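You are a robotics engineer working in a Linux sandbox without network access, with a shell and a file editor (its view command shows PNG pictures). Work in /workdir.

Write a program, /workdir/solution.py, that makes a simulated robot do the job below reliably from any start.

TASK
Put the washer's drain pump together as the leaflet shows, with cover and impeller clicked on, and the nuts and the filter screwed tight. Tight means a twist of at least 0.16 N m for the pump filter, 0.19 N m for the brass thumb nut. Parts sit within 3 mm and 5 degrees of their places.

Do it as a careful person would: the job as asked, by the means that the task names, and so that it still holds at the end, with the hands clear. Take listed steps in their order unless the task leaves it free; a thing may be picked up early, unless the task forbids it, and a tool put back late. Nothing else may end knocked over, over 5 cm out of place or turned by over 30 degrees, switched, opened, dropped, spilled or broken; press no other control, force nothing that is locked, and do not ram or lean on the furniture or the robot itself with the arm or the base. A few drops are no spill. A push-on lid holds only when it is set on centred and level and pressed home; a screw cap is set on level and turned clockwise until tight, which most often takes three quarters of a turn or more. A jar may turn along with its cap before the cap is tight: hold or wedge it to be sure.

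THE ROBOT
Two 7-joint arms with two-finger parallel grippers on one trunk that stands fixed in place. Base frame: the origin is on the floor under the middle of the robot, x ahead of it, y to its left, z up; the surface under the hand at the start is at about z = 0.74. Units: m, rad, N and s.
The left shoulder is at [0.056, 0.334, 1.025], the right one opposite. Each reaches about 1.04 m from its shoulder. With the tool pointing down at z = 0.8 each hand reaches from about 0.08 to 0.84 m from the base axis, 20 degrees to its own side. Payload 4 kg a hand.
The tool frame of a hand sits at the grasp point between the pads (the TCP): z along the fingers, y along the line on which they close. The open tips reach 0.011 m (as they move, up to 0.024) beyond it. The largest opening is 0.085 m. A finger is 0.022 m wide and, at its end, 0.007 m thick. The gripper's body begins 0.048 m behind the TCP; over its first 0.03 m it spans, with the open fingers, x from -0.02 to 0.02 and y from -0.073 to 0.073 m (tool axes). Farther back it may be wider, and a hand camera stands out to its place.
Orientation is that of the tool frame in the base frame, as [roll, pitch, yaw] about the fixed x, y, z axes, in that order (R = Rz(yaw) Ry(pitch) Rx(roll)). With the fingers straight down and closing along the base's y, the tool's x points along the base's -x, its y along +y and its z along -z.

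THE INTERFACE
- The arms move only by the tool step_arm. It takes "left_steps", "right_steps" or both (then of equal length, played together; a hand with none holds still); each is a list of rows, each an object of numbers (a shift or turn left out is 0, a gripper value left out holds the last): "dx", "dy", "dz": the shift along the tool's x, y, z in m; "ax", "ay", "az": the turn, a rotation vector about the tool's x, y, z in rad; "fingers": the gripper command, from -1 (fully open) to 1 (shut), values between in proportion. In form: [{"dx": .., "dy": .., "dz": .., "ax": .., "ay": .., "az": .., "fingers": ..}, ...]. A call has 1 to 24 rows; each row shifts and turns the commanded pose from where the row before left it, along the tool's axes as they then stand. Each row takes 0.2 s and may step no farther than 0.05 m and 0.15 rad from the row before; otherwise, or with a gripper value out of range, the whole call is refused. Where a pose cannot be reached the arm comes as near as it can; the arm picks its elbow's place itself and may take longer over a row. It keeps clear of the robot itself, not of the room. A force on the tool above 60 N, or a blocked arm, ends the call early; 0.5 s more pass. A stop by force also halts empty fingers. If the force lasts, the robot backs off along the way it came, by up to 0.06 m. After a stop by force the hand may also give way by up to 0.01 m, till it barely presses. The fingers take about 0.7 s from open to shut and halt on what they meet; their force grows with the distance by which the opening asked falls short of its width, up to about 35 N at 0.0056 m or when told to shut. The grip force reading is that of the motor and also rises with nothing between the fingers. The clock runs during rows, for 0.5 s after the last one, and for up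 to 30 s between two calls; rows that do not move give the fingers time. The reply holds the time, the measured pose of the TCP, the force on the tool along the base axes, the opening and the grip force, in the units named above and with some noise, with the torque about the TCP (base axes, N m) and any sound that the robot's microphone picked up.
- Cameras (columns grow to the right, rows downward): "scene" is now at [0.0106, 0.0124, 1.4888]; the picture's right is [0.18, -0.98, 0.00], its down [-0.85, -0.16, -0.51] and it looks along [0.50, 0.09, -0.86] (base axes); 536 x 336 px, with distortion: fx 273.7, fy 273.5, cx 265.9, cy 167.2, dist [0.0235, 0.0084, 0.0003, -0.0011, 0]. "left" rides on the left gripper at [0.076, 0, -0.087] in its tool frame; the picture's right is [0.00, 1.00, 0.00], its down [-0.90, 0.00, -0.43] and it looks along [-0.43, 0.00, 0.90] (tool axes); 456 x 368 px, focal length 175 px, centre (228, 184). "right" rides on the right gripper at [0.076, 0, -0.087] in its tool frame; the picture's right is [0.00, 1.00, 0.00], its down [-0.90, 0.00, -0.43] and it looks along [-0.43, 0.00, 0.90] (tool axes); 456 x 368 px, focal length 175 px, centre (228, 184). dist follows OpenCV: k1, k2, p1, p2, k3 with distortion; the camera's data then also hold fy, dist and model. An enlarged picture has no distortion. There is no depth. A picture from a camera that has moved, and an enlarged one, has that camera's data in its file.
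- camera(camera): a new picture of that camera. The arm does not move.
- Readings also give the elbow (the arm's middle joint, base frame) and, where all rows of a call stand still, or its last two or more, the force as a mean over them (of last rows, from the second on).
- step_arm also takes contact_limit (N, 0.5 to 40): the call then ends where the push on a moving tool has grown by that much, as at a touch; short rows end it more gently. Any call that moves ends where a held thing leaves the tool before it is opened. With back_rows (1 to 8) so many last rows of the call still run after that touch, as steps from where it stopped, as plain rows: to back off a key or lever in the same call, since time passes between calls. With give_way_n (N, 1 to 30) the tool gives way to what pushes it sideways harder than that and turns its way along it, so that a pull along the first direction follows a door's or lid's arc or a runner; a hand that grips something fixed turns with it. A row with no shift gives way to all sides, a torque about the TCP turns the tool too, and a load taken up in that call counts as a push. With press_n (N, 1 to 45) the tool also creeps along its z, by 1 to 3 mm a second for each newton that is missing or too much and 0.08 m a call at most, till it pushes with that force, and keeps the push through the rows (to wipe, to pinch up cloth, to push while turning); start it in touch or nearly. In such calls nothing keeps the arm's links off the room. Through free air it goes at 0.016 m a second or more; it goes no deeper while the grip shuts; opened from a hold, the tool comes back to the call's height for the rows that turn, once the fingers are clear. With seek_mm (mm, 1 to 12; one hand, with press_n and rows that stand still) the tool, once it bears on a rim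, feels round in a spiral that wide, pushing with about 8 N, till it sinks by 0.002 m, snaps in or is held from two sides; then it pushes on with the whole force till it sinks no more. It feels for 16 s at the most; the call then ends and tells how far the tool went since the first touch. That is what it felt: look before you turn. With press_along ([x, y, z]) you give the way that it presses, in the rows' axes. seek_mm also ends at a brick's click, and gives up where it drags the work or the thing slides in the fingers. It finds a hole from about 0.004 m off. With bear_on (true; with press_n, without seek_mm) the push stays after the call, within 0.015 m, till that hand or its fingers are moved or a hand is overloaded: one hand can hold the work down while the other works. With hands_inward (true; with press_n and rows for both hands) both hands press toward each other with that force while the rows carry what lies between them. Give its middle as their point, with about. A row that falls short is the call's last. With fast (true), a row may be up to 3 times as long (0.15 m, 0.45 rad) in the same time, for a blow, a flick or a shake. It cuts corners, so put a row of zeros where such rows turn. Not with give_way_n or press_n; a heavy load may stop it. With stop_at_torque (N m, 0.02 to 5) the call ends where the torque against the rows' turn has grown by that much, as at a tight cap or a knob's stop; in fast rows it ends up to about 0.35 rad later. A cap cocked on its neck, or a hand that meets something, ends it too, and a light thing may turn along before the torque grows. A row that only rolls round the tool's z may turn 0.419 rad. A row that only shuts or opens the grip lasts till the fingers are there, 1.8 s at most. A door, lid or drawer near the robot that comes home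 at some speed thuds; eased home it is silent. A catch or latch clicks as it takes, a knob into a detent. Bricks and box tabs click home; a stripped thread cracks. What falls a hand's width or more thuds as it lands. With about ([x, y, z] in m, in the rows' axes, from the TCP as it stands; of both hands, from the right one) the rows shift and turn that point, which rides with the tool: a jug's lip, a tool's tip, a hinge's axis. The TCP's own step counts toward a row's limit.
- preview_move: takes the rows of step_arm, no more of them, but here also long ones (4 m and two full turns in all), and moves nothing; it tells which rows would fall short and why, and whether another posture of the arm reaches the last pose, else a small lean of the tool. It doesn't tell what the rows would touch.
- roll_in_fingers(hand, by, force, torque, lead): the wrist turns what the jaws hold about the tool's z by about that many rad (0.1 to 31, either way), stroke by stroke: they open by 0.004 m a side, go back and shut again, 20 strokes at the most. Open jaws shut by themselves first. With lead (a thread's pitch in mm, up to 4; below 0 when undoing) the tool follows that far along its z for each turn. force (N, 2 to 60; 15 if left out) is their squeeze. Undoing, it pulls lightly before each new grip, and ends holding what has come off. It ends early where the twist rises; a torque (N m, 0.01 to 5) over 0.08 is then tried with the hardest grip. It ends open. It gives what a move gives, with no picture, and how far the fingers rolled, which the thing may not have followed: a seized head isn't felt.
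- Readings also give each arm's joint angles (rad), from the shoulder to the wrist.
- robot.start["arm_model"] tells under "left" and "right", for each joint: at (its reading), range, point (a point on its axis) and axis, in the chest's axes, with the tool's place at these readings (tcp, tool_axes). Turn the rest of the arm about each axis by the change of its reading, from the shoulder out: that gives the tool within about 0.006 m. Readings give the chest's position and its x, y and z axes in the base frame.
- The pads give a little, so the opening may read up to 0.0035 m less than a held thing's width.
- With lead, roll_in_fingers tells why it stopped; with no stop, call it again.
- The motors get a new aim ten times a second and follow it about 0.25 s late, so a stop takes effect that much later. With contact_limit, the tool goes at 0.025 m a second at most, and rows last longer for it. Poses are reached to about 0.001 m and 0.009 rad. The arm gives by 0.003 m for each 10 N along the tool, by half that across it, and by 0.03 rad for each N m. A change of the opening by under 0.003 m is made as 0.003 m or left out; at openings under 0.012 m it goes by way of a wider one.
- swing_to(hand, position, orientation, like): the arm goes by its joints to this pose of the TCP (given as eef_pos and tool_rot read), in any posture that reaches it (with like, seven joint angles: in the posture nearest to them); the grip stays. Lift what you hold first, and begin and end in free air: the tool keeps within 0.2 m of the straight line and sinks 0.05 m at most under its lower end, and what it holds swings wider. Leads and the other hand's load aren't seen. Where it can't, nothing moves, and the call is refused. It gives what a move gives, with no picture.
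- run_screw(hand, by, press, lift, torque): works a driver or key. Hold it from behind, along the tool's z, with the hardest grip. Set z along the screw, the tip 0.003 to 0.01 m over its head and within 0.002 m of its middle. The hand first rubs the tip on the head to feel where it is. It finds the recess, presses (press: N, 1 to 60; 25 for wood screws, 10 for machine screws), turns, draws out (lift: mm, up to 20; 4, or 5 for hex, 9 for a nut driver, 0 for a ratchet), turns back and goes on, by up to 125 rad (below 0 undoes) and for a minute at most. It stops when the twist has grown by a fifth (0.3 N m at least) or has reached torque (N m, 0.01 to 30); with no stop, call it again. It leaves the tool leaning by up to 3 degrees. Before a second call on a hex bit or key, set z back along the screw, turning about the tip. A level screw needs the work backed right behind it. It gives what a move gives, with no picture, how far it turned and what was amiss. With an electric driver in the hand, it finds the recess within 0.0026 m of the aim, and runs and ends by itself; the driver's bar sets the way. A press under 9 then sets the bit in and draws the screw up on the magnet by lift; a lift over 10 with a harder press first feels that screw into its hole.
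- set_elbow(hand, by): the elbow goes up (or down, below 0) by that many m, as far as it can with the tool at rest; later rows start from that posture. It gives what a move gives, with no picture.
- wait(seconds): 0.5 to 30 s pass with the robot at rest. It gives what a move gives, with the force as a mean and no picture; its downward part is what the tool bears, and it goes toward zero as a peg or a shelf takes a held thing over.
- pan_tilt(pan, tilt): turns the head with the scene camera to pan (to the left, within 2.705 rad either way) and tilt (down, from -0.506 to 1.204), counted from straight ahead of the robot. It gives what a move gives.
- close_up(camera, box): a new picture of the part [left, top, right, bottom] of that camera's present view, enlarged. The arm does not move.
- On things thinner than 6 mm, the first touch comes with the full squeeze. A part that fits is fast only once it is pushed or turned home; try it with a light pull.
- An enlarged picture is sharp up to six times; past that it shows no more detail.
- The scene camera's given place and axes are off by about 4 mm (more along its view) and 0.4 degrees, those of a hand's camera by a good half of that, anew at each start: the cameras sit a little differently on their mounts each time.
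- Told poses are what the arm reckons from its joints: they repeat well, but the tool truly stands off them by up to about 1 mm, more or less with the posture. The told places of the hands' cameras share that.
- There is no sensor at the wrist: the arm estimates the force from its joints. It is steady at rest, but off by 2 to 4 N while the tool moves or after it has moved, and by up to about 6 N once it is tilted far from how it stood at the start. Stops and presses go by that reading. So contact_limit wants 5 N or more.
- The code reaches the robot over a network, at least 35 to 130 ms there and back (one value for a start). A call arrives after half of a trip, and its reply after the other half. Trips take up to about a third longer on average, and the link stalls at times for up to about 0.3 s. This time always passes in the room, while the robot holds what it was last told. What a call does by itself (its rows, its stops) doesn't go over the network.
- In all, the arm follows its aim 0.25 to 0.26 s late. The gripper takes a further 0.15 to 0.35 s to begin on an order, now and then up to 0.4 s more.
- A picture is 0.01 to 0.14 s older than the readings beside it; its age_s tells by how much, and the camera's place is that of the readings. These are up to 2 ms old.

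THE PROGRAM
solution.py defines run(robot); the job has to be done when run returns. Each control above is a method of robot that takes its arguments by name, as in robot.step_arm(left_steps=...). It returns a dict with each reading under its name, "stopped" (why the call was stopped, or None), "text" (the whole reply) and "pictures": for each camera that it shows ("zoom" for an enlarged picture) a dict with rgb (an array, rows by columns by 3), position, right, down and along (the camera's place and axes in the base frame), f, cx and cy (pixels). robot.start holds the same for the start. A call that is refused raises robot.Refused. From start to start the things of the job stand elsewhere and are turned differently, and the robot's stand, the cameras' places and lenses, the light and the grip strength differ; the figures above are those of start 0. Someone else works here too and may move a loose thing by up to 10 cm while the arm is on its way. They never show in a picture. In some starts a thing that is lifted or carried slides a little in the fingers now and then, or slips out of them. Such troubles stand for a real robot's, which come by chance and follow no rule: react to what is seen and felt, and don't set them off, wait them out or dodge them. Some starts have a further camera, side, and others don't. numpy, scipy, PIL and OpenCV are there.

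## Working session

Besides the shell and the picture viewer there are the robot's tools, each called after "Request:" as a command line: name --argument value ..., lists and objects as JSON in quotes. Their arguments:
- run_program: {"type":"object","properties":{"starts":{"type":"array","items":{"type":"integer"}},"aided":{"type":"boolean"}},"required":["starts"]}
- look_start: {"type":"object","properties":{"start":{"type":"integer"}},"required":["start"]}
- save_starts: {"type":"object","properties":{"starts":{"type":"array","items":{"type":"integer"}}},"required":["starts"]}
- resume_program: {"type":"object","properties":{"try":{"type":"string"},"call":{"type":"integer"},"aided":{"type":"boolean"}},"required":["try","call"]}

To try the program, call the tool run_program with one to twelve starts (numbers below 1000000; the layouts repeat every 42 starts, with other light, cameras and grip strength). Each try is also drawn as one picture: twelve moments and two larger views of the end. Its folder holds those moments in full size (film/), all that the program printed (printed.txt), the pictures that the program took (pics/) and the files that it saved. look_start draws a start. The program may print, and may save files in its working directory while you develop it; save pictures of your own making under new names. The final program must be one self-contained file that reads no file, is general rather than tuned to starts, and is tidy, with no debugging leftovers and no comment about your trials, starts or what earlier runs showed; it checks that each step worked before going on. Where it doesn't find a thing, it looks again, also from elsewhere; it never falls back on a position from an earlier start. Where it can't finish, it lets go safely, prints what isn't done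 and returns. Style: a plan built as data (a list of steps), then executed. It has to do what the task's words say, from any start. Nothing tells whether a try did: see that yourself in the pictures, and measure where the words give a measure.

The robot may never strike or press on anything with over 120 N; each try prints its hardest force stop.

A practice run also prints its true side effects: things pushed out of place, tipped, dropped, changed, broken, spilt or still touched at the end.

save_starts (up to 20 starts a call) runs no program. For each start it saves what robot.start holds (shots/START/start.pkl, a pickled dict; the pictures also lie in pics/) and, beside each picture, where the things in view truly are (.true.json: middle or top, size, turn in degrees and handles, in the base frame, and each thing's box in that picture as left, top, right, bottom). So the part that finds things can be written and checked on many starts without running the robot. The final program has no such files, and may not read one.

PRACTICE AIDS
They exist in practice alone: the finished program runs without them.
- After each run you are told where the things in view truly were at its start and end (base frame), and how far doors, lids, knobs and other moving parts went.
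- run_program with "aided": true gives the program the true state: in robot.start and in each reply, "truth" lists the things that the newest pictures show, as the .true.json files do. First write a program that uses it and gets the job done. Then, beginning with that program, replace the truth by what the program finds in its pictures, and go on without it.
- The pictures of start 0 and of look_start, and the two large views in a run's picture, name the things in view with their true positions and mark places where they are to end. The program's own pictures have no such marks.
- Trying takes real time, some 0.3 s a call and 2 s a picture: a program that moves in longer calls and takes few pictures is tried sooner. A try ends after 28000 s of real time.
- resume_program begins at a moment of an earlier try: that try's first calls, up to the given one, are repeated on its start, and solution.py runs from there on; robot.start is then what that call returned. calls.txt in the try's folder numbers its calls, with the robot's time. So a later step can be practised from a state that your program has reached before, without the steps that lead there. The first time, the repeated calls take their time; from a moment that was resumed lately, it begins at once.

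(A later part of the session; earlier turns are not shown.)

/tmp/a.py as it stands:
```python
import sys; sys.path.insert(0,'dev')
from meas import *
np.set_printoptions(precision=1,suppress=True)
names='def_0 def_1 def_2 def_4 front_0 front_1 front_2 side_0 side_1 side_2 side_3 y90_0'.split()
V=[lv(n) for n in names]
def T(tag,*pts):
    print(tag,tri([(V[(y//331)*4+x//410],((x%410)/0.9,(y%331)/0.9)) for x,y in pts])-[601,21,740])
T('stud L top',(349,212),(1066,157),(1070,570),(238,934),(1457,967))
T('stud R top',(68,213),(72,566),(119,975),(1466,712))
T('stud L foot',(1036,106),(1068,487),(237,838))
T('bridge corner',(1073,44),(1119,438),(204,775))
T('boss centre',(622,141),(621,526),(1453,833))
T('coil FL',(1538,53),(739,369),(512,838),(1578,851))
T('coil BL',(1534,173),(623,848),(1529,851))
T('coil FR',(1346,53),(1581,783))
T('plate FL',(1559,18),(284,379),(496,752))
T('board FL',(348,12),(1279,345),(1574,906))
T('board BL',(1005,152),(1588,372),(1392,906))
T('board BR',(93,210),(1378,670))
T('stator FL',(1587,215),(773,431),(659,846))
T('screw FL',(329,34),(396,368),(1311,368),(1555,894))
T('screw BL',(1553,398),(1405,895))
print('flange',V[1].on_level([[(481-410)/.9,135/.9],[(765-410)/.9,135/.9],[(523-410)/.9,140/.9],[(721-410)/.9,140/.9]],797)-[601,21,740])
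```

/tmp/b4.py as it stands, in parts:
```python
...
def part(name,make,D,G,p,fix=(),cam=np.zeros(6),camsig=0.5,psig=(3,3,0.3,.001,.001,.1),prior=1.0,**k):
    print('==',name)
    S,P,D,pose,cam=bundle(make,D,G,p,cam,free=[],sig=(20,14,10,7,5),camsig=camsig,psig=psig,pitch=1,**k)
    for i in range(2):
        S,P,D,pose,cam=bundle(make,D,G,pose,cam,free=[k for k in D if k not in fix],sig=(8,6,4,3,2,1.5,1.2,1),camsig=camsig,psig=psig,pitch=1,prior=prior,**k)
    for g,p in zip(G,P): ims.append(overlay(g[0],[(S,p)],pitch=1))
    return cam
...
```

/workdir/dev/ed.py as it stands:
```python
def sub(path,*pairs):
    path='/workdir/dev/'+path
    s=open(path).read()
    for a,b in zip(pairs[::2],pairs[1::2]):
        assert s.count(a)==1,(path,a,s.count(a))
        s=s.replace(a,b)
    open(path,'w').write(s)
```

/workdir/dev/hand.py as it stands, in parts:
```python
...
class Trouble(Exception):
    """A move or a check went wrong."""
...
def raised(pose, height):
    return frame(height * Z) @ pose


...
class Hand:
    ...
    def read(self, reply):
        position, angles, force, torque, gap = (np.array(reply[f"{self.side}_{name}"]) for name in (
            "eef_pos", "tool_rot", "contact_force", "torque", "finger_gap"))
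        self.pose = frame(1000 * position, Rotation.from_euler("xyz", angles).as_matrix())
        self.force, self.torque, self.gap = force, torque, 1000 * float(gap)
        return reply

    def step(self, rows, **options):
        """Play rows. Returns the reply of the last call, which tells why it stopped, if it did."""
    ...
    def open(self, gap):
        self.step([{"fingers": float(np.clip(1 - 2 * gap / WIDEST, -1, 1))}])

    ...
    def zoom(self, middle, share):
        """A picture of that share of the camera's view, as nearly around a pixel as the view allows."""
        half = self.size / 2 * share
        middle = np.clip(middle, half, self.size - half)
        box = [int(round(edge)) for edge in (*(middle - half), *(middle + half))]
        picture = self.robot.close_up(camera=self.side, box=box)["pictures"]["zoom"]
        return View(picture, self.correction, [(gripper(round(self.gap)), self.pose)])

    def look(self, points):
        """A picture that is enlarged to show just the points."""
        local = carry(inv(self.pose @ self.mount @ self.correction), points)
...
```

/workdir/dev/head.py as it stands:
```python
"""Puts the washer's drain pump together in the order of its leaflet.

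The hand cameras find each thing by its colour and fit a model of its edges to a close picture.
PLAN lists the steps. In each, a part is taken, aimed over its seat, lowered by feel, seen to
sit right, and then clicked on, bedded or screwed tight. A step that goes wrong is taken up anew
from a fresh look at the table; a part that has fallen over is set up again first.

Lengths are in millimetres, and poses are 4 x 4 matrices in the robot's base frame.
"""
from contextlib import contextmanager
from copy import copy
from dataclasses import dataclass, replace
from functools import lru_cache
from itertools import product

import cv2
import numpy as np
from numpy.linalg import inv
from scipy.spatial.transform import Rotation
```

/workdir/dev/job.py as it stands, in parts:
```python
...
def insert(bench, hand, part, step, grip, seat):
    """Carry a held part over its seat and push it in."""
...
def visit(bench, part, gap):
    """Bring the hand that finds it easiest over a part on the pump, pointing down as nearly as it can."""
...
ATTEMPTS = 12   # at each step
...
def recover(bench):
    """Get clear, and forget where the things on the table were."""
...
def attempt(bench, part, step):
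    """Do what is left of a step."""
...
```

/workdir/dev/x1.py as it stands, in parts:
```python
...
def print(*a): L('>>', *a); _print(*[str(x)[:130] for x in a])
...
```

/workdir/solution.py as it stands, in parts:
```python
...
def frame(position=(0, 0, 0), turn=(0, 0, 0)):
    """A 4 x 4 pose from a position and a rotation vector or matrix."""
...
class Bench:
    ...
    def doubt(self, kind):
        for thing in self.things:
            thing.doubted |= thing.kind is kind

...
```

```bash
cd /workdir/dev; sed -n 1260,1652p ../solution.py
```

```text
            relay(bench, other)


# ---------------------------------------------------------------- Fitting and fastening parts


def locate(bench, part, step):
    """Look for the pump and a part, as far as their places aren't known."""
    if part.pose is None or bench.body.pose is None:
        bench.survey()
    if bench.body.pose is None:
        raise Trouble("the pump body is nowhere to be seen")
    if (part.pose is None or part.doubted) and not bench.hunt(part):
        # What is nowhere else may have fallen into its place, which is looked at next.
        part.pose, part.seated = raised(bench.body.pose @ frame(step.seat), step.proud), True


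def seat_of(bench, step, pose):
    """The place of a part on the pump, turned as nearly like the pose as the part fits."""
    seat = bench.body.pose @ frame(step.seat)
    turn = yaw(inv(seat) @ pose)
    if step.keyed:
        turn -= wrap(turn, 2 * np.pi / step.kind.folds)
    return seat @ frame(turn=turn * Z)


def sight_pump(bench, hand):
    """Take the pump's place anew from this view, so that the camera's errors cancel."""
    body, others = bench.body, bench.bodies(bench.body)
    view = hand.look(carry(body.pose, [(x, y, z) for x in (-40, 36) for y in (-78, 78) for z in (45, 80)]))
    starts = [frame(shift) @ body.pose for shift in (0 * X, 2 * X, -2 * X, 2 * Y, -2 * Y)]
    pose, share = best_fit(starts, lambda pose: fit(
        body.kind.solids, pose, [view], pose, [1.5, 1.5, 0.5, 0.002, 0.002, 0.01], others, 1.5))
    if share > 0.4 and in_sight(body.kind, pose, view, others) > 0.15:
        body.pose = pose


def aim(bench, hand, part, step, grip):
    """Look at the pump and the held part. Returns the grip and the seat as they are seen."""
    kind, others = part.kind, bench.bodies(part)
    part.pose = hand.pose @ inv(grip)
    sight_pump(bench, hand)
    view = hand.look(np.concatenate([part.points() + shift for shift in (5 * Z, -5 * Z)]))
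    pivot = hand.pose @ frame((tip_reach(hand.gap) - kind.holds[0].past) * Z)
    slides = search(kind.solids, [part.pose], level_shifts(9, 0.7)[:, (0, 2, 1)] @ pivot[:3, :3].T, view, 0.7, others)
    pose, share = best_fit([part.pose, *slides], lambda pose: fit(
        kind.solids, pose, [view], pivot, [3, 0.7, 2, 0.003, 0.003, 0.03], others, 1.5))
    if share < 0.48 * kind.clarity or not hand.holds(kind.holds[0].width):
        raise Trouble(f"the {kind.name} is not seen in the fingers")
    part.pose = pose
    return inv(pose) @ hand.pose, seat_of(bench, step, pose)


def lower(hand, goal):
    """Push a held part down to a pose, feeling round for the way in where it bears too early."""
    target = goal
    for _ in range(2):
        if hand.feel(raised(target, -2), 8, 3) < 4.5:
            return True
        hand.press(12, seek_mm=3)
        *aside, height = (hand.pose - goal)[:3, 3]
        if np.linalg.norm(aside) > 6 or height < -4:
            return False
        if height < 3.5:
            return True
        target = frame((*aside, 0)) @ goal
    return False


def insert(bench, hand, part, step, grip, seat):
    """Carry a held part over its seat and push it in."""
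    bench.travel(hand, raised(seat, step.entry + 6) @ grip, part, grip)
    for _ in range(3):
        for _ in range(3):
            grip, seat = aim(bench, hand, part, step, grip)
            hand.settle(raised(seat, step.entry + 4) @ grip)
            if np.linalg.norm((seat - part.pose)[:2, 3]) < 2:
                break
        if lower(hand, raised(seat, step.proud + step.fall) @ grip):
            part.pose = raised(seat, step.proud)
            return
        hand.lift((raised(seat, step.entry + 6) @ grip - hand.pose)[2, 3])
    raise Trouble(f"the {part.kind.name} does not go in")


def place(bench, part, step):
    """Bring a part to its seat and let go of it. Returns the hand that did it."""
    clear_way(bench, part, step)
    for _ in range(8):
        way = choose(bench, part, ways_to_seat(bench, part, step))
        if way:
            break
        relay(bench, part)
    else:
        raise Trouble(f"no hand brings the {part.kind.name} to the pump")
    hand, hold, grip, last = way
    for each in bench.hands:
        each.snapped = False
    with holding(bench, hand, part, hold, grip) as grip:
        insert(bench, hand, part, step, grip, seat_of(bench, step, last @ inv(grip)))
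    hand.open(hold.width + 8)
    part.seated, part.turned = True, 0.0
    hand.lift(30)
    return hand


def inspect(bench, hand, part, step):
    """Look for a part on the pump. Returns how far above its seat it is, or None if it is not seen."""
    kind, others, seat = part.kind, bench.bodies(part), seat_of(bench, step, part.pose)
    expected = raised(seat, (part.pose - seat)[2, 3])
    view = hand.look(np.concatenate([part.points(expected) + shift for shift in (8 * Z, -3 * Z)]))
    angles = turns(0 if step.keyed else kind.folds, 0.1)
    shifts = np.concatenate([level_shifts(2.2, 0.7) + height * Z for height in np.arange(-8, 12 + step.fall, 0.7)])
    starts = search(kind.solids, [expected @ turn for turn in angles], shifts, view, 0.7, others)
    pose, share = best_fit([expected, *starts], lambda pose: fit(
        kind.solids, pose, [view], pose, [0.5, 0.5, 5, 0.01, 0.01, 0.1], others, 1.5))
    if share < 0.4 * kind.clarity:
        return None
    part.pose = right_way_round(kind, pose, [view], others)
    return (pose - seat)[2, 3]


def visit(bench, part, gap):
    """Bring the hand that finds it easiest over a part on the pump, pointing down as nearly as it can."""
    spot = np.array([*part.pose[:2, 3], part.points()[:, 2].max() + 2])
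    ways = []
    for hand, lean, heading in product(bench.hands, (0, 0.08, 0.2, 0.3), np.radians(range(0, 360, 30))):
        turn = attitude(heading, lean * unit(np.cross(spot - hand.shoulder, Z)))
        pose = frame(spot) @ turn @ frame(-tip_reach(gap) * Z)
        merit = ease(bench, hand, part, pose, gap)
        if merit is not None and hand.strain(raised(pose, 25)) < 1:
            ways.append((merit - 100 * lean - np.linalg.norm(hand.pose[:3, 3] - spot) / 300, hand, pose))
    if not ways:
        raise Trouble(f"no hand gets over the {part.kind.name}")
    _, hand, pose = max(ways, key=lambda way: way[0])
    hand.open(gap)
    bench.travel(hand, raised(pose, 25))
    sight_pump(bench, hand)
    return hand


def confirm(bench, part, step, hand=None):
    """See that a part rests on its seat, with a second look from elsewhere if the first leaves doubt."""
    for _ in range(2):
        height = inspect(bench, hand or visit(bench, part, 60), part, step)
        turn = yaw(inv(seat_of(bench, step, part.pose)) @ part.pose)
        if height is not None and -step.blur < height < step.proud + step.blur + step.fall / 2 and abs(turn) < 0.2:
            return
        hand = None
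    part.seated = False
    if height is None:
        part.pose = None
    raise Trouble(f"the {part.kind.name} is not seen to sit right")


def click(bench, part, step):
    """Press on the top of a part with the shut fingers until it snaps home."""
    hand = visit(bench, part, 0)
    seat = seat_of(bench, step, part.pose)
    top = frame((*seat[:2, 3], part.points(seat)[:, 2].max()), hand.aim[:3, :3]) @ frame(-tip_reach(0) * Z)
    hand.settle(raised(top, 12))
    hand.feel(raised(top, -6), 6, 3)
    for force in (28, 38, 45, 45):
        if any(each.snapped for each in bench.hands):
            break
        hand.press(force)
    hand.lift(30)
    if not any(each.snapped for each in bench.hands):
        raise Trouble(f"the {part.kind.name} did not click")


def bed(bench, part, step):
    """Nudge a ring toward the middle, from changing sides, until it lies flat."""
    for turn in np.radians([-45, 45, 0, 90]):
        if np.linalg.norm((part.pose - seat_of(bench, step, part.pose))[:3, 3]) < 1.5:
            return
        hand = visit(bench, part, 72)
        outward = hand.angles(hand.pose)[2]
        beside = (frame(carry(seat_of(bench, step, part.pose), (tip_reach(55) + 2) * Z))
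                  @ attitude(np.arctan2(outward[1], outward[0]) + turn))
        hand.settle(raised(beside, 35))
        hand.feel(beside, 6)
        hand.open(55)
        hand.open(72)
        hand.lift(30)
        confirm(bench, part, step, hand)
    if (part.pose - seat_of(bench, step, part.pose))[2, 3] > 2.5:
        part.seated = False
        raise Trouble(f"the {part.kind.name} does not lie flat")


def astride(seat, purchase, heading, height):
    """The pose of the tool that turns a part at that height over its seat."""
    return (frame(seat[:3, 3] + (height + purchase.height) * Z) @ attitude(heading)
            @ frame(turn=purchase.lean * Y) @ frame(-tip_reach(purchase.width) * Z))


def best_arc(bench, part, step):
    """The hand that turns a part most easily, its purchase, and its heading in the middle of a stroke."""
    seat = bench.body.pose @ frame(step.seat)
    for purchase in step.thread.purchases:
        arcs = []
        for hand, middle in product(bench.hands, yaw(seat) + np.radians(purchase.headings)):
            poses = [astride(seat, purchase, middle + share * purchase.sweep, (part.pose - seat)[2, 3])
                     for share in (-0.5, 0, 0.5)]
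            eases = [ease(bench, hand, part, pose, purchase.clear) for pose in poses]
            if None not in eases:
                arcs.append((min(eases), hand, purchase, hand.angles(poses[1])[0]))
        if arcs:
            return max(arcs, key=lambda arc: arc[0])[1:]
    raise Trouble(f"no hand can turn the {part.kind.name}")


def stroke(hand, thread, purchase, angle, guarded):
    """Grip, turn clockwise and let go. Returns the twist at the end of the turn, and whether it ended early."""
    hand.open(0)
    if not hand.holds(purchase.width):
        raise Trouble("the fingers missed what they were to turn")
    rows = rows_through([astride(np.eye(4), purchase, -turn, -thread.pitch * turn / (2 * np.pi))
                         for turn in np.linspace(0, angle, max(3, int(angle / thread.rate)) + 1)])
    stopped = hand.step(rows, **({"stop_at_torque": 0.3} if guarded else {}))["stopped"]
    loaded = hand.torque[2]
    hand.open(purchase.width + 9)
    return loaded - hand.torque[2], bool(stopped)


def is_tight(thread, twists, turned):
    """Whether the latest twists add up to more than noise, and to far more while there should be thread left."""
    evidence = np.cumsum(np.subtract(twists[::-1], 0.1)).max(initial=0)
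    return evidence > (0.6 if turned > thread.turns - 0.1 else 2.0) and max(twists) > thread.tight + 0.06


def screw(bench, part, step):
    """Run a part down in long strokes and tighten it in short ones."""
    thread, seat = step.thread, bench.body.pose @ frame(step.seat)
    hand, purchase, middle = best_arc(bench, part, step)
    first, last = middle + purchase.sweep / 2, middle - purchase.sweep / 2
    hand.open(purchase.clear)
    bench.travel(hand, astride(seat, purchase, middle, (part.pose - seat)[2, 3] + 30))
    sight_pump(bench, hand)
    seat = bench.body.pose @ frame(step.seat)
    inspect(bench, hand, part, step)
    height = np.clip((part.pose - seat)[2, 3], 0, step.proud)
    heading = first - (first - yaw(part.pose)) % purchase.period
    hand.go(astride(seat, purchase, heading, height + 30))
    if hand.feel(astride(seat, purchase, heading, height), 8) > 3:
        raise Trouble(f"the fingers met something beside the {part.kind.name}")
    # A stop by torque springs back and slackens the thread, so only the short strokes, which have none, count.
    gentle, twists, effort = 0, [], 0.0
    while not is_tight(thread, twists, part.turned):
        if effort > thread.turns + 3:
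            raise Trouble(f"the {part.kind.name} does not get tight")
        if heading - last < (0.2 if gentle else 0.7):
            heading = first - (first - heading) % purchase.period
            hand.open(purchase.clear)
        hand.settle(astride(seat, purchase, heading, height))
        angle = thread.nudge if gentle else min(heading - last, 24 * thread.rate)
        twist, stopped = stroke(hand, thread, purchase, angle, not gentle)
        twists = twists + [twist] if gentle else []
        gentle = 6 if stopped or twist > 0.15 else max(0, gentle - 1)
        made = (heading - hand.angles(hand.pose)[0]) / (2 * np.pi)
        heading, height = heading - 2 * np.pi * made, max(0.0, height - thread.pitch * made)
        part.turned, effort = part.turned + made, effort + max(made, 0.02)
    hand.open(purchase.clear)
    hand.lift(30)
    part.pose = seat_of(bench, step, hand.pose)
    height = inspect(bench, hand, part, step)
    if height is None or height > 3.5:
        raise Trouble(f"the {part.kind.name} is not seen to be screwed home")


# ---------------------------------------------------------------- The plan

ATTEMPTS = 12   # at each step


@dataclass(frozen=True)
class Purchase:
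    """A way to turn a part."""
    width: float        # of what the fingers hold
    height: float       # of the finger tips over the part's underside
    clear: float        # the opening for the way back
    headings: tuple     # that the middle of the strokes may have, in degrees against the pump
    sweep: float        # that the hand has room for
    period: float = 1e-3    # after which turn the part offers the same hold
    lean: float = 0.0   # of the tool, which lets it reach farther


@dataclass(frozen=True)
class Thread:
    pitch: float
    turns: float        # that it takes to run home
    tight: float        # the twist that it needs
    rate: float         # the turn of a row
    nudge: float        # the turn of a short stroke
    purchases: tuple    # the best first


@dataclass(frozen=True)
class Step:
    kind: Kind
    seat: tuple         # in the frame of the pump body
    entry: float        # how far above its seat the part begins to engage
    proud: float = 0.0  # how far above its seat it rests until it is fastened
    fall: float = 0.0   # how far it slides down by itself once it is let go
    blur: float = 4.5   # how far off its height may look
    keyed: bool = False
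    fasten: object = None
    thread: Thread = None

NUT_THREAD = Thread(1.0, 6, 0.19, 0.13, 0.1, (
    Purchase(24.6, 4, 34, (90, -90), np.radians(92)),
    Purchase(24.6, 4.5, 34, (60, -60), np.radians(66), lean=0.2),
    Purchase(24.6, 5, 34, (35, -35, 50, -50), np.radians(30), lean=0.28)))
FILTER_THREAD = Thread(3.8, 2, 0.16, 0.1, 0.07, (
    Purchase(12, 56, 66, range(-60, 61, 10), np.radians(230), period=np.pi),
    Purchase(57.8, 45.5, 72, range(-40, 41, 10), np.radians(90), lean=0.14),
    Purchase(57.8, 45.5, 72, range(-40, 41, 10), np.radians(90), lean=0.28)))

PLAN = [
    Step(COVER, (COIL_X, 0, 26), 18, 1, keyed=True, fasten=click),
    Step(ROTOR, (0, 0, 27.7), 36),
    Step(GUIDE, (0, 0, 54), 29, blur=9),
    Step(IMPELLER, (0, 0, 71), 12, 1, fasten=click),
    Step(RING, (0, 0, 60), 28, fall=25, fasten=bed),
    Step(HOUSING, (0, 0, 69), 21, keyed=True),
    Step(NUT, (0, STUD_Y, 75), 15, 5.5, fasten=screw, thread=NUT_THREAD),
    Step(NUT, (0, -STUD_Y, 75), 15, 5.5, fasten=screw, thread=NUT_THREAD),
    Step(FILTER, (0, 0, 95), 46, 8.5, fasten=screw, thread=FILTER_THREAD),
]


def let_go(bench, hand):
    """Open a hand a little and take it straight up, clear of everything."""
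    if hand.gap < WIDEST - 5:
        hand.open(hand.gap + 12)
    hand.follow([bench.above(hand.pose)], 45)


def recover(bench):
    """Get clear, and forget where the things on the table were."""
    for hand in sorted(bench.hands, key=lambda hand: hand.pose[2, 3]):
        let_go(bench, hand)
        bench.unwind(hand)
    for thing in bench.known():
        if not thing.seated and thing.points()[:, 2].min() < TABLE + 10:
            thing.pose = None


def attempt(bench, part, step):
    """Do what is left of a step."""
    if not part.seated:
        locate(bench, part, step)
    if part.seated:
        confirm(bench, part, step)
    else:
        hand = place(bench, part, step)
        confirm(bench, part, step, hand)
        if slant(hand.pose) > 0.1:
            bench.unwind(hand)
    if step.fasten:
        step.fasten(bench, part, step)
    bench.absorb(part, seat_of(bench, step, part.pose))


def carry_out(bench, part, step):
    """Do one step of the plan, taking it up anew where it goes wrong."""
    for _ in range(ATTEMPTS):
        try:
            return attempt(bench, part, step)
        except Trouble as trouble:
            print(f"Once more, as {trouble}.")
            bench.doubt(part.kind)
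            recover(bench)
    raise Trouble(f"the {part.kind.name} could not be fitted")


def run(robot):
    bench = Bench(robot, [step.kind for step in PLAN])
    try:
        for hand in bench.hands:
            hand.swing(bench.station(hand, *READY))
        for step, part in zip(PLAN, bench.things[1:]):
            carry_out(bench, part, step)
        print("The pump is put together.")
    except Trouble as trouble:
        print(f"Stopped, as {trouble}. Not done: {', '.join(part.kind.name for part in bench.things[1:])}.")
    for hand in bench.hands:
        try:
            let_go(bench, hand)
            bench.park(hand)
        except Trouble as trouble:
            print(f"Not parked, as {trouble}.")
```

```bash
cd /workdir/dev; grep -n "inspect\|carry_out\|locate" debug.py; python3 - <<'EOF'
exec(open('/workdir/dev/ed.py').read())
sub('job.py', '''        # What is nowhere else may have fallen into its place, which is looked at next.
        part.pose, part.seated = raised(bench.body.pose @ frame(step.seat), step.proud), True
''', '''        # What is nowhere else may have fallen into its place; that takes a clear sight to be believed.
        part.pose = raised(bench.body.pose @ frame(step.seat), step.proud)
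        part.seated = inspect(bench, visit(bench, part, 60), part, step, least=0.62) is not None
        if not part.seated:
            part.pose = None
            raise Trouble(f"the {part.kind.name} is nowhere to be seen")
''',
'def inspect(bench, hand, part, step):', 'def inspect(bench, hand, part, step, least=0.4):',
'''    if share < 0.4 * kind.clarity:
        return None''', '''    if share < least * kind.clarity:
        return None''',
'''    for _ in range(ATTEMPTS):
        try:
            return attempt(bench, part, step)
        except Trouble as trouble:
            print(f"Once more, as {trouble}.")
            bench.doubt(part.kind)
            recover(bench)
''', '''    for failures in range(ATTEMPTS):
        try:
            if failures:
                recover(bench)
            return attempt(bench, part, step)
        except Trouble as trouble:
            print(f"Once more, as {trouble}.")
            bench.doubt(part.kind)
''')
sub('hand.py', '''        picture = self.robot.close_up(camera=self.side, box=box)["pictures"]["zoom"]
''', '''        try:
            picture = self.robot.close_up(camera=self.side, box=box)["pictures"]["zoom"]
        except self.robot.Refused as refusal:
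            raise Trouble(f"a picture was refused: {refusal}")
''')
EOF
cat > build.sh <<'EOF'
#!/bin/bash
# build.sh [extra dev files...]  (none: the final program)
cd /workdir/dev
{ cat head.py; for m in vis shapes sight hand bench job; do cat $m.py; printf '\n\n'; done; for f in "$@"; do cat $f; printf '\n\n'; done; } | cat -s | python3 -c "
import sys,re,ast
s=sys.stdin.read().rstrip()+'\n'
L=s.split('\n')
for n in reversed(ast.parse(s).body[:-1]):
    if isinstance(n,(ast.FunctionDef,ast.ClassDef)) and L[n.end_lineno]=='' and not re.match(r'@|def |class |# -----',L[n.end_lineno+1]):
        L.insert(n.end_lineno,'')
s='\n'.join(L)
s=re.sub(r'\n\n(?=(?:@|def |class |# -----))',r'\n\n\n',s)
print(s,end='')" > ../solution.py
python3 -m py_compile ../solution.py && wc -l ../solution.py
EOF
./build.sh; python3 -m pyflakes ../solution.py; python3 -m pycodestyle --max-line-length=120 ../solution.py | head; awk 'length>120' ../solution.py; sed -n 1,200p debug.py | head -120
```

```text
1663 ../solution.py


# ---------------------------------------------------------------- dev only
import pickle, time, base64, sys
np.set_printoptions(precision=1, suppress=True, linewidth=200)
_N = {'calls': 0, 'pic': 0, 't': 0.0}
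def _extra(r):
    keys = ('t:', 'left_', 'right_', 'chest', 'head pan')
    return ' | '.join(l for l in r['text'].split('\n') if l and not l.startswith(keys) and 'joints allow' not in l).replace('; the commanded pose now lies on the row\'s line, as far along as the tool got','').replace('the force on the tool changed by as much as was asked','TOUCH').replace('; the commanded pose is now the measured one','')
class _Robot:
    def __init__(s, robot): s._r = robot; s.start = robot.start; s.Refused = robot.Refused
    def __getattr__(s, name):
        def call(**k):
            _N['calls'] += 1
            o = {a: b for a, b in k.items() if not a.endswith('_steps') and a not in ('press_along', 'like', 'position', 'orientation', 'hand')}
            try: r = getattr(s._r, name)(**k)
            except s.Refused as e:
                L(f"#{_N['calls']} {name} REFUSED {e}"); raise
            side = k.get('hand') or ('left' if 'left_steps' in k else 'right' if 'right_steps' in k else None)
            if r.get('t') is not None: _N['t'] = r['t']
            if r.get('truth'): _N['truth'] = r['truth']
            if side and name != 'preview_move':
                rows = k.get(side + '_steps', [])
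                p = np.array(r[side + '_eef_pos']) * 1000 - (0, 0, 740)
                R = Rotation.from_euler('xyz', r[side + '_tool_rot']).as_matrix()
                L(f"#{_N['calls']} t{r['t']:.0f} {name[:5]} {side[0]} n{len(rows)} {o or ''} p{p} h{np.degrees(np.arctan2(R[1,0],R[0,0])):.0f} f{np.array(r[side+'_contact_force'])} tz{r[side+'_torque'][2]:.3f} g{r[side+'_finger_gap']*1000:.1f}/{r[side+'_gripper_force']:.0f} j{np.array(r[side+'_joint angles'])[[2,4,5,6]]} {_extra(r)[:260]}")
            elif name == 'preview_move' and 'every row' not in r['text']: L(f"#{_N['calls']} preview {r['text'][:200]}")
            return r
        return call
_LOG = []
def L(*a):
    if not _LOG: _LOG.append(open('log.txt', 'w'))
    _LOG[0].write(' '.join(map(str, a)) + '\n'); _LOG[0].flush()
def P(*a): L('>>', *a); print(*a)
_fit, _best, _FITS = fit, best_fit, {}
def _name(S): return next((k.name.split()[-1] for k in (COVER, ROTOR, GUIDE, IMPELLER, RING, HOUSING, NUT, FILTER) if k.solids is S), 'body' if len(S) > 12 else 'other')
def fit(solids, pose, views, pivot, slack, others=(), reach=2.0):
    now, share = _fit(solids, pose, views, pivot, slack, others, reach)
    _FITS[id(now)] = (now, solids, views[0], others)
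    if solids is PADS: L(f"   pads {share:.2f} {(now - pose)[:3, 3]}")
    return now, share
def best_fit(starts, fitter):
    t0 = time.process_time(); got = []
    now, share = _best(starts, lambda p: got.append(fitter(p)) or got[-1])
    _, solids, v, others = _FITS[id(now)]; _FITS.clear()
    name = _name(solids); _N['pic'] += 1; caller = sys._getframe(1).f_code.co_name
    L(f"   fit{_N['pic']} {name} share {share:.2f} at {now[:3,3]-(0,0,740)} rot {np.degrees(rotvec(now))} moved {(now - starts[0])[:3,3]} {caller} {[int(100 * g[1]) for g in got]} {time.process_time() - t0:.1f}s")
    im = cv2.resize(v.rgb.astype(np.uint8), None, fx=1.5, fy=1.5, interpolation=cv2.INTER_CUBIC)
    pts, _, w = seen_edges(solids, now, v, others, max(0.8, 5 / v.scale_at(now[:3, 3])))
    for (a, b), k in zip((v.project(pts) + 0.5) * 1.5 - 0.5, w):
        cv2.circle(im, (int(round(a)), int(round(b))), 1, (255, 0, 255) if k == 1 else (0, 120, 255), -1)
    cv2.imwrite(f"fit{_N['pic']:03d}_{name}.jpg", im[..., ::-1])
    tool = v.covers[0][1] if v.covers else None
    pickle.dump(dict(name=name, start=starts[0], pose=now, share=share, png=cv2.imencode('.png', v.rgb.astype(np.uint8))[1], cam=v.pose, f=v.f, centre=v.centre, tool=tool,
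                     gap=2 * v.covers[0][0][1].low[1] if v.covers else 85, others=[(_name(S), p) for S, p in others], absorbed=list(_ABS), caller=caller), open(f"fit{_N['pic']:03d}.pkl", 'wb'))
    return now, share
_ABS = []; _absorb = Bench.absorb
def _absorbing(bench, part, seat):
    _ABS.append(inv(bench.body.pose) @ seat); _absorb(bench, part, seat); dump(bench, f'done{len(_ABS) - 1}')
Bench.absorb = _absorbing
def dump(bench, tag):
    d = dict(things=[(t.pose, t.seated) for t in bench.things], absorbed=list(_ABS),
             hands=[{k: v for k, v in vars(h).items() if k != 'robot'} for h in bench.hands])
    open(f"state_{tag}.txt", 'w').write(base64.b64encode(pickle.dumps(d)).decode())
    L(f"STATE {tag} after call {_N['calls']}")
def restore(robot, text):
    d = pickle.loads(base64.b64decode(text))
    bench = Bench.__new__(Bench); bench.overviews = []
    bench.body = Thing(BODY, d['things'][0][0], True); bench.things = [bench.body] + [Thing(s.kind) for s in PLAN]
    for seat in d['absorbed']: _ABS.append(seat); _absorb(bench, bench.things[1], bench.body.pose @ seat)
    for t, (p, s) in zip(bench.things, d['things']): t.pose, t.seated = p, s
    bench.hands = []
    for h in d['hands']:
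        H = Hand.__new__(Hand); vars(H).update(h); H.robot = robot; bench.hands.append(H)
    return bench

def truth_of(name, near):
    c = [t for t in _N.get('truth', []) if t['name'] == name]
    return min(c, key=lambda t: np.linalg.norm(1000 * np.array(t['centre']) - near)) if c else None
_MID = {'coil cover': 11, 'magnet rotor': 27.5, 'shaft guide': 8, 'impeller': 8.3, 'seal ring': 4.3, 'pump housing': 36, 'brass thumb nut': 7, 'pump filter': 35}
def versus(part, pose, axes):
    mid = carry(pose, _MID[part.kind.name] * Z); t = truth_of(part.kind.name, mid)
    if t is None: return 'no truth'
    return f"{(1000 * np.array(t['centre']) - mid) @ axes[:3, :3]} tilt {t['tilt']} vs {np.degrees(np.arccos(np.clip(pose[2, 2], -1, 1))):.0f}"
_aim = aim
def aim(bench, hand, part, step, grip):
    before = hand.pose @ inv(grip)
    try: return _aim(bench, hand, part, step, grip)
    finally: L('   aim', part.kind.name, 'true-prior', versus(part, before, hand.pose), 'true-fit', versus(part, part.pose, hand.pose))

_fallen = recognise_fallen
def recognise_fallen(kind, spots, views, bodies):
    t0 = time.process_time(); pose, share = _fallen(kind, spots, views, bodies); _FITS.clear(); _N['pic'] += 1; name = kind.name.split()[-1]
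    t = truth_of(kind.name, spots[0])
    L(f"   fallen{_N['pic']} {name} share {share:.2f} spot {spots[0][:2]} x{len(spots)} at {pose[:3,3]-(0,0,740)} tilt {np.degrees(tilt(pose)):.0f} true-fit {versus(Thing(kind), pose, np.eye(4))} {time.process_time() - t0:.0f}s")
    ims = []
    for v in views:
        im = cv2.resize(v.rgb.astype(np.uint8), None, fx=1.5, fy=1.5, interpolation=cv2.INTER_CUBIC)
        pts, _, w = seen_edges(kind.solids, pose, v, bodies, max(0.8, 5 / v.scale_at(pose[:3, 3])))
        for (a, b), k in zip((v.project(pts) + 0.5) * 1.5 - 0.5, w): cv2.circle(im, (int(round(a)), int(round(b))), 1, (255, 0, 255) if k == 1 else (0, 120, 255), -1)
        ims.append(im)
    cv2.imwrite(f"fallen{_N['pic']:03d}_{name}.jpg", ims[0][..., ::-1]); cv2.imwrite(f"fallen{_N['pic']:03d}b_{name}.jpg", ims[1][..., ::-1])
    pickle.dump(dict(name=name, pose=pose, share=share, spots=spots, truth=t, others=[(_name(S), p) for S, p in bodies], absorbed=list(_ABS),
        views=[dict(png=cv2.imencode('.png', v.rgb.astype(np.uint8))[1], cam=v.pose, f=v.f, centre=v.centre, tool=v.covers[0][1]) for v in views]), open(f"fallen{_N['pic']:03d}.pkl", 'wb'))
    return pose, share
_choose = choose
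def choose(bench, part, ways):
    t0 = time.process_time(); way = _choose(bench, part, ways)
    L(f"   choose {part.kind.name} tilt {np.degrees(tilt(part.pose)):.0f} of {len(ways)}", way and f"{way[0].side} {way[1].width}@{way[1].height} slant {np.degrees(slant(part.pose @ way[2])):.0f} -> {np.degrees(slant(way[3])):.0f} goal tilt {np.degrees(tilt(way[3] @ inv(way[2]))):.0f}", f"{time.process_time() - t0:.0f}s")
    return way
python3.13: No module named pyflakes
python3.13: No module named pycodestyle
```

```bash
cd /workdir; cp -r dev dev_bak_039; cp solution.py clean_039.py; tail -5 solution.py; grep -c "dev only" solution.py; python3 -c "
import importlib.util as u; s=u.spec_from_file_location('s','/workdir/solution.py'); import sys; m=u.module_from_spec(s); sys.modules['s']=m; s.loader.exec_module(m); print(len(m.PLAN))"
```

```text
        try:
            let_go(bench, hand)
            bench.park(hand)
        except Trouble as trouble:
            print(f"Not parked, as {trouble}.")
0
9
```

Request:
run_program --starts '[32,33,34,35,36,37,38,39,40,41]'

```text
start 32: the program ran to its end; ended at 1153 s after 688 calls; force stops 0; side effects: none; picture: runs/039_start32/film.png
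truly, at the start (base frame, m): magnet rotor middle [0.617, 0.169, 0.767], turned 155.0 degrees; shaft guide middle [0.537, 0.128, 0.748], turned 111.0 degrees; seal ring middle [0.77, 0.184, 0.744], turned 0.0 degrees; pump housing middle [0.737, -0.345, 0.776], turned 71.0 degrees; coil cover middle [0.572, -0.057, 0.751], turned 81.0 degrees; impeller middle [0.698, 0.239, 0.748], turned -33.0 degrees; pump filter middle [0.484, -0.163, 0.766], turned -28.0 degrees; brass thumb nut middle [0.437, 0.052, 0.747], turned -113.0 degrees; brass thumb nut middle [0.718, -0.11, 0.747], turned -89.0 degrees
truly, at the end (base frame, m): magnet rotor middle [0.7, 0.02, 0.795], turned 139.0 degrees; shaft guide middle [0.7, 0.02, 0.802], turned 95.0 degrees; seal ring middle [0.7, 0.02, 0.804], turned -15.0 degrees; pump housing middle [0.7, 0.02, 0.845], turned -90.0 degrees; coil cover middle [0.644, 0.02, 0.777], turned 90.0 degrees; impeller middle [0.7, 0.02, 0.819], turned -30.0 degrees; pump filter middle [0.7, 0.02, 0.87], turned 153.0 degrees; brass thumb nut middle [0.7, -0.047, 0.822], turned -67.0 degrees; brass thumb nut middle [0.7, 0.087, 0.822], turned -103.0 degrees
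Once more, as the brass thumb nut is not where it was.
The pump is put together.

start 33: the program ran to its end; ended at 1158 s after 755 calls; force stops 0; side effects: none; picture: runs/039_start33/film.png
truly, at the start (base frame, m): magnet rotor middle [0.56, 0.301, 0.767], turned -7.0 degrees; shaft guide middle [0.5, 0.278, 0.748], turned 33.0 degrees; seal ring middle [0.668, 0.299, 0.744], turned 116.0 degrees; pump housing middle [0.725, -0.157, 0.776], turned -96.0 degrees; coil cover middle [0.768, -0.027, 0.751], turned 81.0 degrees; impeller middle [0.469, 0.107, 0.748], turned -127.0 degrees; pump filter middle [0.53, -0.189, 0.766], turned -175.0 degrees; brass thumb nut middle [0.606, -0.054, 0.747], turned 4.0 degrees; brass thumb nut middle [0.474, 0.167, 0.747], turned 157.0 degrees
truly, at the end (base frame, m): magnet rotor middle [0.65, 0.07, 0.795], turned 135.0 degrees; shaft guide middle [0.65, 0.07, 0.802], turned 48.0 degrees; seal ring middle [0.651, 0.07, 0.804], turned 68.0 degrees; pump housing middle [0.65, 0.071, 0.845], turned -90.0 degrees; coil cover middle [0.594, 0.07, 0.777], turned 90.0 degrees; impeller middle [0.65, 0.07, 0.819], turned -150.0 degrees; pump filter middle [0.65, 0.071, 0.87], turned -134.0 degrees; brass thumb nut middle [0.65, 0.137, 0.822], turned 51.0 degrees; brass thumb nut middle [0.65, 0.003, 0.822], turned 84.0 degrees
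Once more, as the left hand was stopped: stopped in row 14 (left hand): the held thing left the tool; the commanded pose is now the measured one.
The pump is put together.

start 34: the program ran to its end; ended at 1128 s after 701 calls; force stops 0; side effects: none; picture: runs/039_start34/film.png
truly, at the start (base frame, m): magnet rotor middle [0.677, 0.056, 0.767], turned 78.0 degrees; shaft guide middle [0.543, -0.057, 0.748], turned -51.0 degrees; seal ring middle [0.483, 0.409, 0.744], turned 58.0 degrees; pump housing middle [0.615, -0.218, 0.776], turned 147.0 degrees; coil cover middle [0.634, 0.242, 0.751], turned -46.0 degrees; impeller middle [0.439, 0.15, 0.748], turned -102.0 degrees; pump filter middle [0.476, -0.03, 0.766], turned -14.0 degrees; brass thumb nut middle [0.384, -0.112, 0.747], turned -97.0 degrees; brass thumb nut middle [0.496, 0.105, 0.747], turned 61.0 degrees; drain pump leaflet middle [0.856, 0.157, 0.873], turned -97.0 degrees
truly, at the end (base frame, m): magnet rotor middle [0.6, 0.07, 0.795], turned 33.0 degrees; shaft guide middle [0.6, 0.07, 0.802], turned 24.0 degrees; seal ring middle [0.599, 0.07, 0.804], turned -1.0 degrees; pump housing middle [0.6, 0.07, 0.845], turned -90.0 degrees; coil cover middle [0.544, 0.07, 0.777], turned -90.0 degrees; impeller middle [0.6, 0.07, 0.819], turned -46.0 degrees; pump filter middle [0.6, 0.07, 0.87], turned -58.0 degrees; brass thumb nut middle [0.6, 0.003, 0.822], turned -124.0 degrees; brass thumb nut middle [0.6, 0.137, 0.822], turned 153.0 degrees
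The pump is put together.

start 35: the program ran to its end; ended at 1950 s after 1369 calls; force stops 0; side effects: none; picture: runs/039_start35/film.png
truly, at the start (base frame, m): magnet rotor middle [0.591, 0.105, 0.767], turned -109.0 degrees; shaft guide middle [0.429, 0.036, 0.748], turned -24.0 degrees; seal ring middle [0.459, 0.18, 0.744], turned -99.0 degrees; pump housing middle [0.555, -0.344, 0.776], turned 100.0 degrees; coil cover middle [0.501, 0.074, 0.751], turned 100.0 degrees; impeller middle [0.674, -0.048, 0.748], turned -152.0 degrees; pump filter middle [0.641, -0.207, 0.766], turned -136.0 degrees; brass thumb nut middle [0.534, -0.175, 0.747], turned 159.0 degrees; brass thumb nut middle [0.451, -0.085, 0.747], turned 51.0 degrees
truly, at the end (base frame, m): magnet rotor middle [0.6, -0.03, 0.795], turned -154.0 degrees; shaft guide middle [0.6, -0.03, 0.802], turned 52.0 degrees; seal ring middle [0.6, -0.031, 0.804], turned 179.0 degrees; pump housing middle [0.6, -0.03, 0.845], turned -90.0 degrees; coil cover middle [0.544, -0.03, 0.777], turned -90.0 degrees; pump filter middle [0.6, -0.03, 0.87], turned 154.0 degrees; brass thumb nut middle [0.6, 0.037, 0.822], turned -155.0 degrees; brass thumb nut middle [0.6, -0.097, 0.822], turned 68.0 degrees
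Once more, as the right hand was stopped: stopped in row 11 (right hand): the held thing left the tool; the commanded pose is now the measured one.
Once more, as the shaft guide is not where it was.
Once more, as the fingers met something beside the shaft guide.
Once more, as the fingers met something beside the shaft guide.
Once more, as the shaft guide is not where it was.
Once more, as the fingers met something beside the shaft guide.
Once more, as the fingers met something beside the shaft guide.
Once more, as the left hand was stopped: stopped in row 5 (left hand): the held thing left the tool; the commanded pose is now the measured one.
The pump is put together.

start 36: the program ran to its end; ended at 1104 s after 685 calls; force stops 0; side effects: none; picture: runs/039_start36/film.png
truly, at the start (base frame, m): magnet rotor middle [0.786, 0.186, 0.767], turned -129.0 degrees; shaft guide middle [0.561, 0.283, 0.748], turned 118.0 degrees; seal ring middle [0.565, 0.152, 0.744], turned -39.0 degrees; pump housing middle [0.685, -0.105, 0.776], turned 4.0 degrees; coil cover middle [0.792, 0.281, 0.751], turned -102.0 degrees; impeller middle [0.539, 0.351, 0.748], turned -23.0 degrees; pump filter middle [0.511, 0.012, 0.766], turned -174.0 degrees; brass thumb nut middle [0.637, -0.01, 0.747], turned 169.0 degrees; brass thumb nut middle [0.487, -0.113, 0.747], turned 115.0 degrees
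truly, at the end (base frame, m): magnet rotor middle [0.7, 0.12, 0.795], turned -129.0 degrees; shaft guide middle [0.7, 0.12, 0.802], turned 142.0 degrees; seal ring middle [0.7, 0.12, 0.804], turned -111.0 degrees; pump housing middle [0.7, 0.12, 0.845], turned -90.0 degrees; coil cover middle [0.644, 0.12, 0.777], turned -90.0 degrees; impeller middle [0.7, 0.12, 0.819], turned -30.0 degrees; pump filter middle [0.7, 0.12, 0.87], turned -121.0 degrees; brass thumb nut middle [0.7, 0.187, 0.822], turned -26.0 degrees; brass thumb nut middle [0.7, 0.053, 0.822], turned -87.0 degrees
The pump is put together.

start 37: the program ran to its end; ended at 1116 s after 706 calls; force stops 0; side effects: none; picture: runs/039_start37/film.png
truly, at the start (base frame, m): magnet rotor middle [0.524, 0.073, 0.767], turned -115.0 degrees; shaft guide middle [0.649, 0.168, 0.748], turned -9.0 degrees; seal ring middle [0.51, -0.005, 0.744], turned 11.0 degrees; pump housing middle [0.669, -0.2, 0.776], turned -115.0 degrees; coil cover middle [0.595, 0.306, 0.751], turned -91.0 degrees; impeller middle [0.714, 0.155, 0.748], turned -51.0 degrees; pump filter middle [0.397, -0.307, 0.766], turned 82.0 degrees; brass thumb nut middle [0.451, -0.177, 0.747], turned 138.0 degrees; brass thumb nut middle [0.539, -0.1, 0.747], turned -79.0 degrees; drain pump leaflet middle [0.896, 0.118, 0.873], turned -98.0 degrees
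truly, at the end (base frame, m): magnet rotor middle [0.65, 0.02, 0.795], turned -144.0 degrees; shaft guide middle [0.65, 0.02, 0.802], turned -24.0 degrees; seal ring middle [0.65, 0.02, 0.804], turned -35.0 degrees; pump housing middle [0.65, 0.019, 0.845], turned -90.0 degrees; coil cover middle [0.594, 0.02, 0.777], turned -90.0 degrees; impeller middle [0.65, 0.02, 0.819], turned 135.0 degrees; pump filter middle [0.65, 0.019, 0.87], turned 179.0 degrees; brass thumb nut middle [0.65, -0.047, 0.822], turned -146.0 degrees; brass thumb nut middle [0.65, 0.087, 0.822], turned -94.0 degrees
Once more, as the pump housing is not where it was.
The pump is put together.

start 38: the program ran to its end; ended at 1314 s after 778 calls; force stops 0; side effects: none; picture: runs/039_start38/film.png
truly, at the start (base frame, m): magnet rotor middle [0.647, 0.098, 0.767], turned 7.0 degrees; shaft guide middle [0.591, 0.109, 0.748], turned 154.0 degrees; seal ring middle [0.47, 0.077, 0.744], turned -25.0 degrees; pump housing middle [0.486, -0.143, 0.776], turned -80.0 degrees; coil cover middle [0.554, 0.177, 0.751], turned 155.0 degrees; impeller middle [0.729, 0.092, 0.748], turned 4.0 degrees; pump filter middle [0.736, -0.15, 0.766], turned 53.0 degrees; brass thumb nut middle [0.697, -0.168, 0.747], turned 174.0 degrees; brass thumb nut middle [0.549, -0.281, 0.747], turned -176.0 degrees
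truly, at the end (base frame, m): magnet rotor middle [0.65, -0.03, 0.795], turned 6.0 degrees; shaft guide middle [0.65, -0.03, 0.802], turned 95.0 degrees; seal ring middle [0.65, -0.03, 0.804], turned -102.0 degrees; pump housing middle [0.65, -0.03, 0.845], turned -90.0 degrees; coil cover middle [0.594, -0.03, 0.777], turned 90.0 degrees; impeller middle [0.65, -0.03, 0.819], turned 29.0 degrees; pump filter middle [0.65, -0.03, 0.87], turned 0.0 degrees; brass thumb nut middle [0.65, 0.037, 0.822], turned -168.0 degrees; brass thumb nut middle [0.65, -0.097, 0.822], turned -122.0 degrees
Once more, as the right hand was stopped: stopped in row 5 (right hand): the held thing left the tool; the commanded pose is now the measured one.
Once more, as the pump housing is not seen in the fingers.
Once more, as the right hand was stopped: stopped in row 6 (right hand): the held thing left the tool; the commanded pose is now the measured one.
The pump is put together.

start 39: the program ran to its end; ended at 1105 s after 681 calls; force stops 0; side effects: none; picture: runs/039_start39/film.png
truly, at the start (base frame, m): magnet rotor middle [0.632, 0.257, 0.767], turned -90.0 degrees; shaft guide middle [0.702, 0.034, 0.748], turned -128.0 degrees; seal ring middle [0.718, 0.304, 0.744], turned -16.0 degrees; pump housing middle [0.572, -0.143, 0.776], turned 55.0 degrees; coil cover middle [0.466, 0.308, 0.751], turned -105.0 degrees; impeller middle [0.559, 0.383, 0.748], turned 51.0 degrees; pump filter middle [0.468, 0.003, 0.766], turned -40.0 degrees; brass thumb nut middle [0.453, 0.222, 0.747], turned 144.0 degrees; brass thumb nut middle [0.367, 0.08, 0.747], turned 31.0 degrees
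truly, at the end (base frame, m): magnet rotor middle [0.6, 0.07, 0.795], turned -150.0 degrees; shaft guide middle [0.6, 0.07, 0.802], turned -39.0 degrees; seal ring middle [0.6, 0.07, 0.804], turned 13.0 degrees; pump housing middle [0.6, 0.07, 0.845], turned -90.0 degrees; coil cover middle [0.544, 0.07, 0.777], turned -91.0 degrees; impeller middle [0.6, 0.07, 0.819], turned 15.0 degrees; pump filter middle [0.6, 0.07, 0.87], turned -151.0 degrees; brass thumb nut middle [0.6, 0.137, 0.822], turned 115.0 degrees; brass thumb nut middle [0.6, 0.003, 0.822], turned 20.0 degrees
The pump is put together.

start 40: the program ran to its end; ended at 1047 s after 654 calls; force stops 0; side effects: none; picture: runs/039_start40/film.png
truly, at the start (base frame, m): magnet rotor middle [0.673, 0.052, 0.767], turned 58.0 degrees; shaft guide middle [0.691, 0.228, 0.748], turned -93.0 degrees; seal ring middle [0.667, 0.301, 0.744], turned -19.0 degrees; pump housing middle [0.683, -0.084, 0.776], turned 76.0 degrees; coil cover middle [0.54, 0.38, 0.751], turned 98.0 degrees; impeller middle [0.583, 0.251, 0.748], turned -120.0 degrees; pump filter middle [0.598, -0.238, 0.766], turned 79.0 degrees; brass thumb nut middle [0.477, 0.063, 0.747], turned 45.0 degrees; brass thumb nut middle [0.369, 0.06, 0.747], turned -100.0 degrees
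truly, at the end (base frame, m): magnet rotor middle [0.6, 0.12, 0.795], turned 13.0 degrees; shaft guide middle [0.6, 0.12, 0.802], turned -52.0 degrees; seal ring middle [0.6, 0.12, 0.804], turned -32.0 degrees; pump housing middle [0.6, 0.12, 0.845], turned -90.0 degrees; coil cover middle [0.544, 0.12, 0.777], turned 90.0 degrees; impeller middle [0.6, 0.12, 0.819], turned -75.0 degrees; pump filter middle [0.6, 0.12, 0.87], turned 165.0 degrees; brass thumb nut middle [0.6, 0.187, 0.822], turned 15.0 degrees; brass thumb nut middle [0.6, 0.053, 0.822], turned -129.0 degrees
The pump is put together.

start 41: the program ran to its end; ended at 1175 s after 702 calls; force stops 0; side effects: none; picture: runs/039_start41/film.png
truly, at the start (base frame, m): magnet rotor middle [0.656, 0.346, 0.767], turned -10.0 degrees; shaft guide middle [0.537, 0.316, 0.748], turned -91.0 degrees; seal ring middle [0.444, 0.21, 0.744], turned 62.0 degrees; pump housing middle [0.661, -0.1, 0.776], turned 140.0 degrees; coil cover middle [0.73, 0.058, 0.751], turned 173.0 degrees; impeller middle [0.717, 0.133, 0.748], turned 178.0 degrees; pump filter middle [0.473, -0.053, 0.766], turned 95.0 degrees; brass thumb nut middle [0.554, 0.218, 0.747], turned -141.0 degrees; brass thumb nut middle [0.409, 0.047, 0.747], turned -46.0 degrees
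truly, at the end (base frame, m): magnet rotor middle [0.6, 0.07, 0.795], turned -25.0 degrees; shaft guide middle [0.6, 0.07, 0.802], turned -173.0 degrees; seal ring middle [0.6, 0.07, 0.804], turned 14.0 degrees; pump housing middle [0.6, 0.07, 0.845], turned -89.0 degrees; coil cover middle [0.544, 0.07, 0.777], turned -90.0 degrees; impeller middle [0.6, 0.07, 0.819], turned -15.0 degrees; pump filter middle [0.6, 0.07, 0.87], turned 168.0 degrees; brass thumb nut middle [0.6, 0.137, 0.822], turned 174.0 degrees; brass thumb nut middle [0.6, 0.003, 0.822], turned -121.0 degrees
Once more, as the right hand was stopped: stopped in row 7 (right hand): the held thing left the tool; the commanded pose is now the measured one.
The pump is put together.
```

```bash
cd /workdir; cmp solution.py clean_039.py; ls runs/039_start35 runs/039_start35/film; ls runs/039_start35/pics | wc -l; wc -l runs/039_start35/calls.txt; head -5 runs/039_start35/calls.txt
```

```text
runs/039_start35:
calls.txt
film
film.png
pics
printed.txt
solution.py

runs/039_start35/film:
00_0s.png
01_59s.png
02_112s.png
03_158s.png
04_261s.png
05_425s.png
06_663s.png
07_876s.png
08_1087s.png
09_1271s.png
10_1570s.png
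11_1950s.png
838
1369 runs/039_start35/calls.txt
1 7.8 s swing_to
2 16.1 s swing_to
3 18.2 s step_arm
4 18.9 s step_arm
5 19.0 s close_up
```

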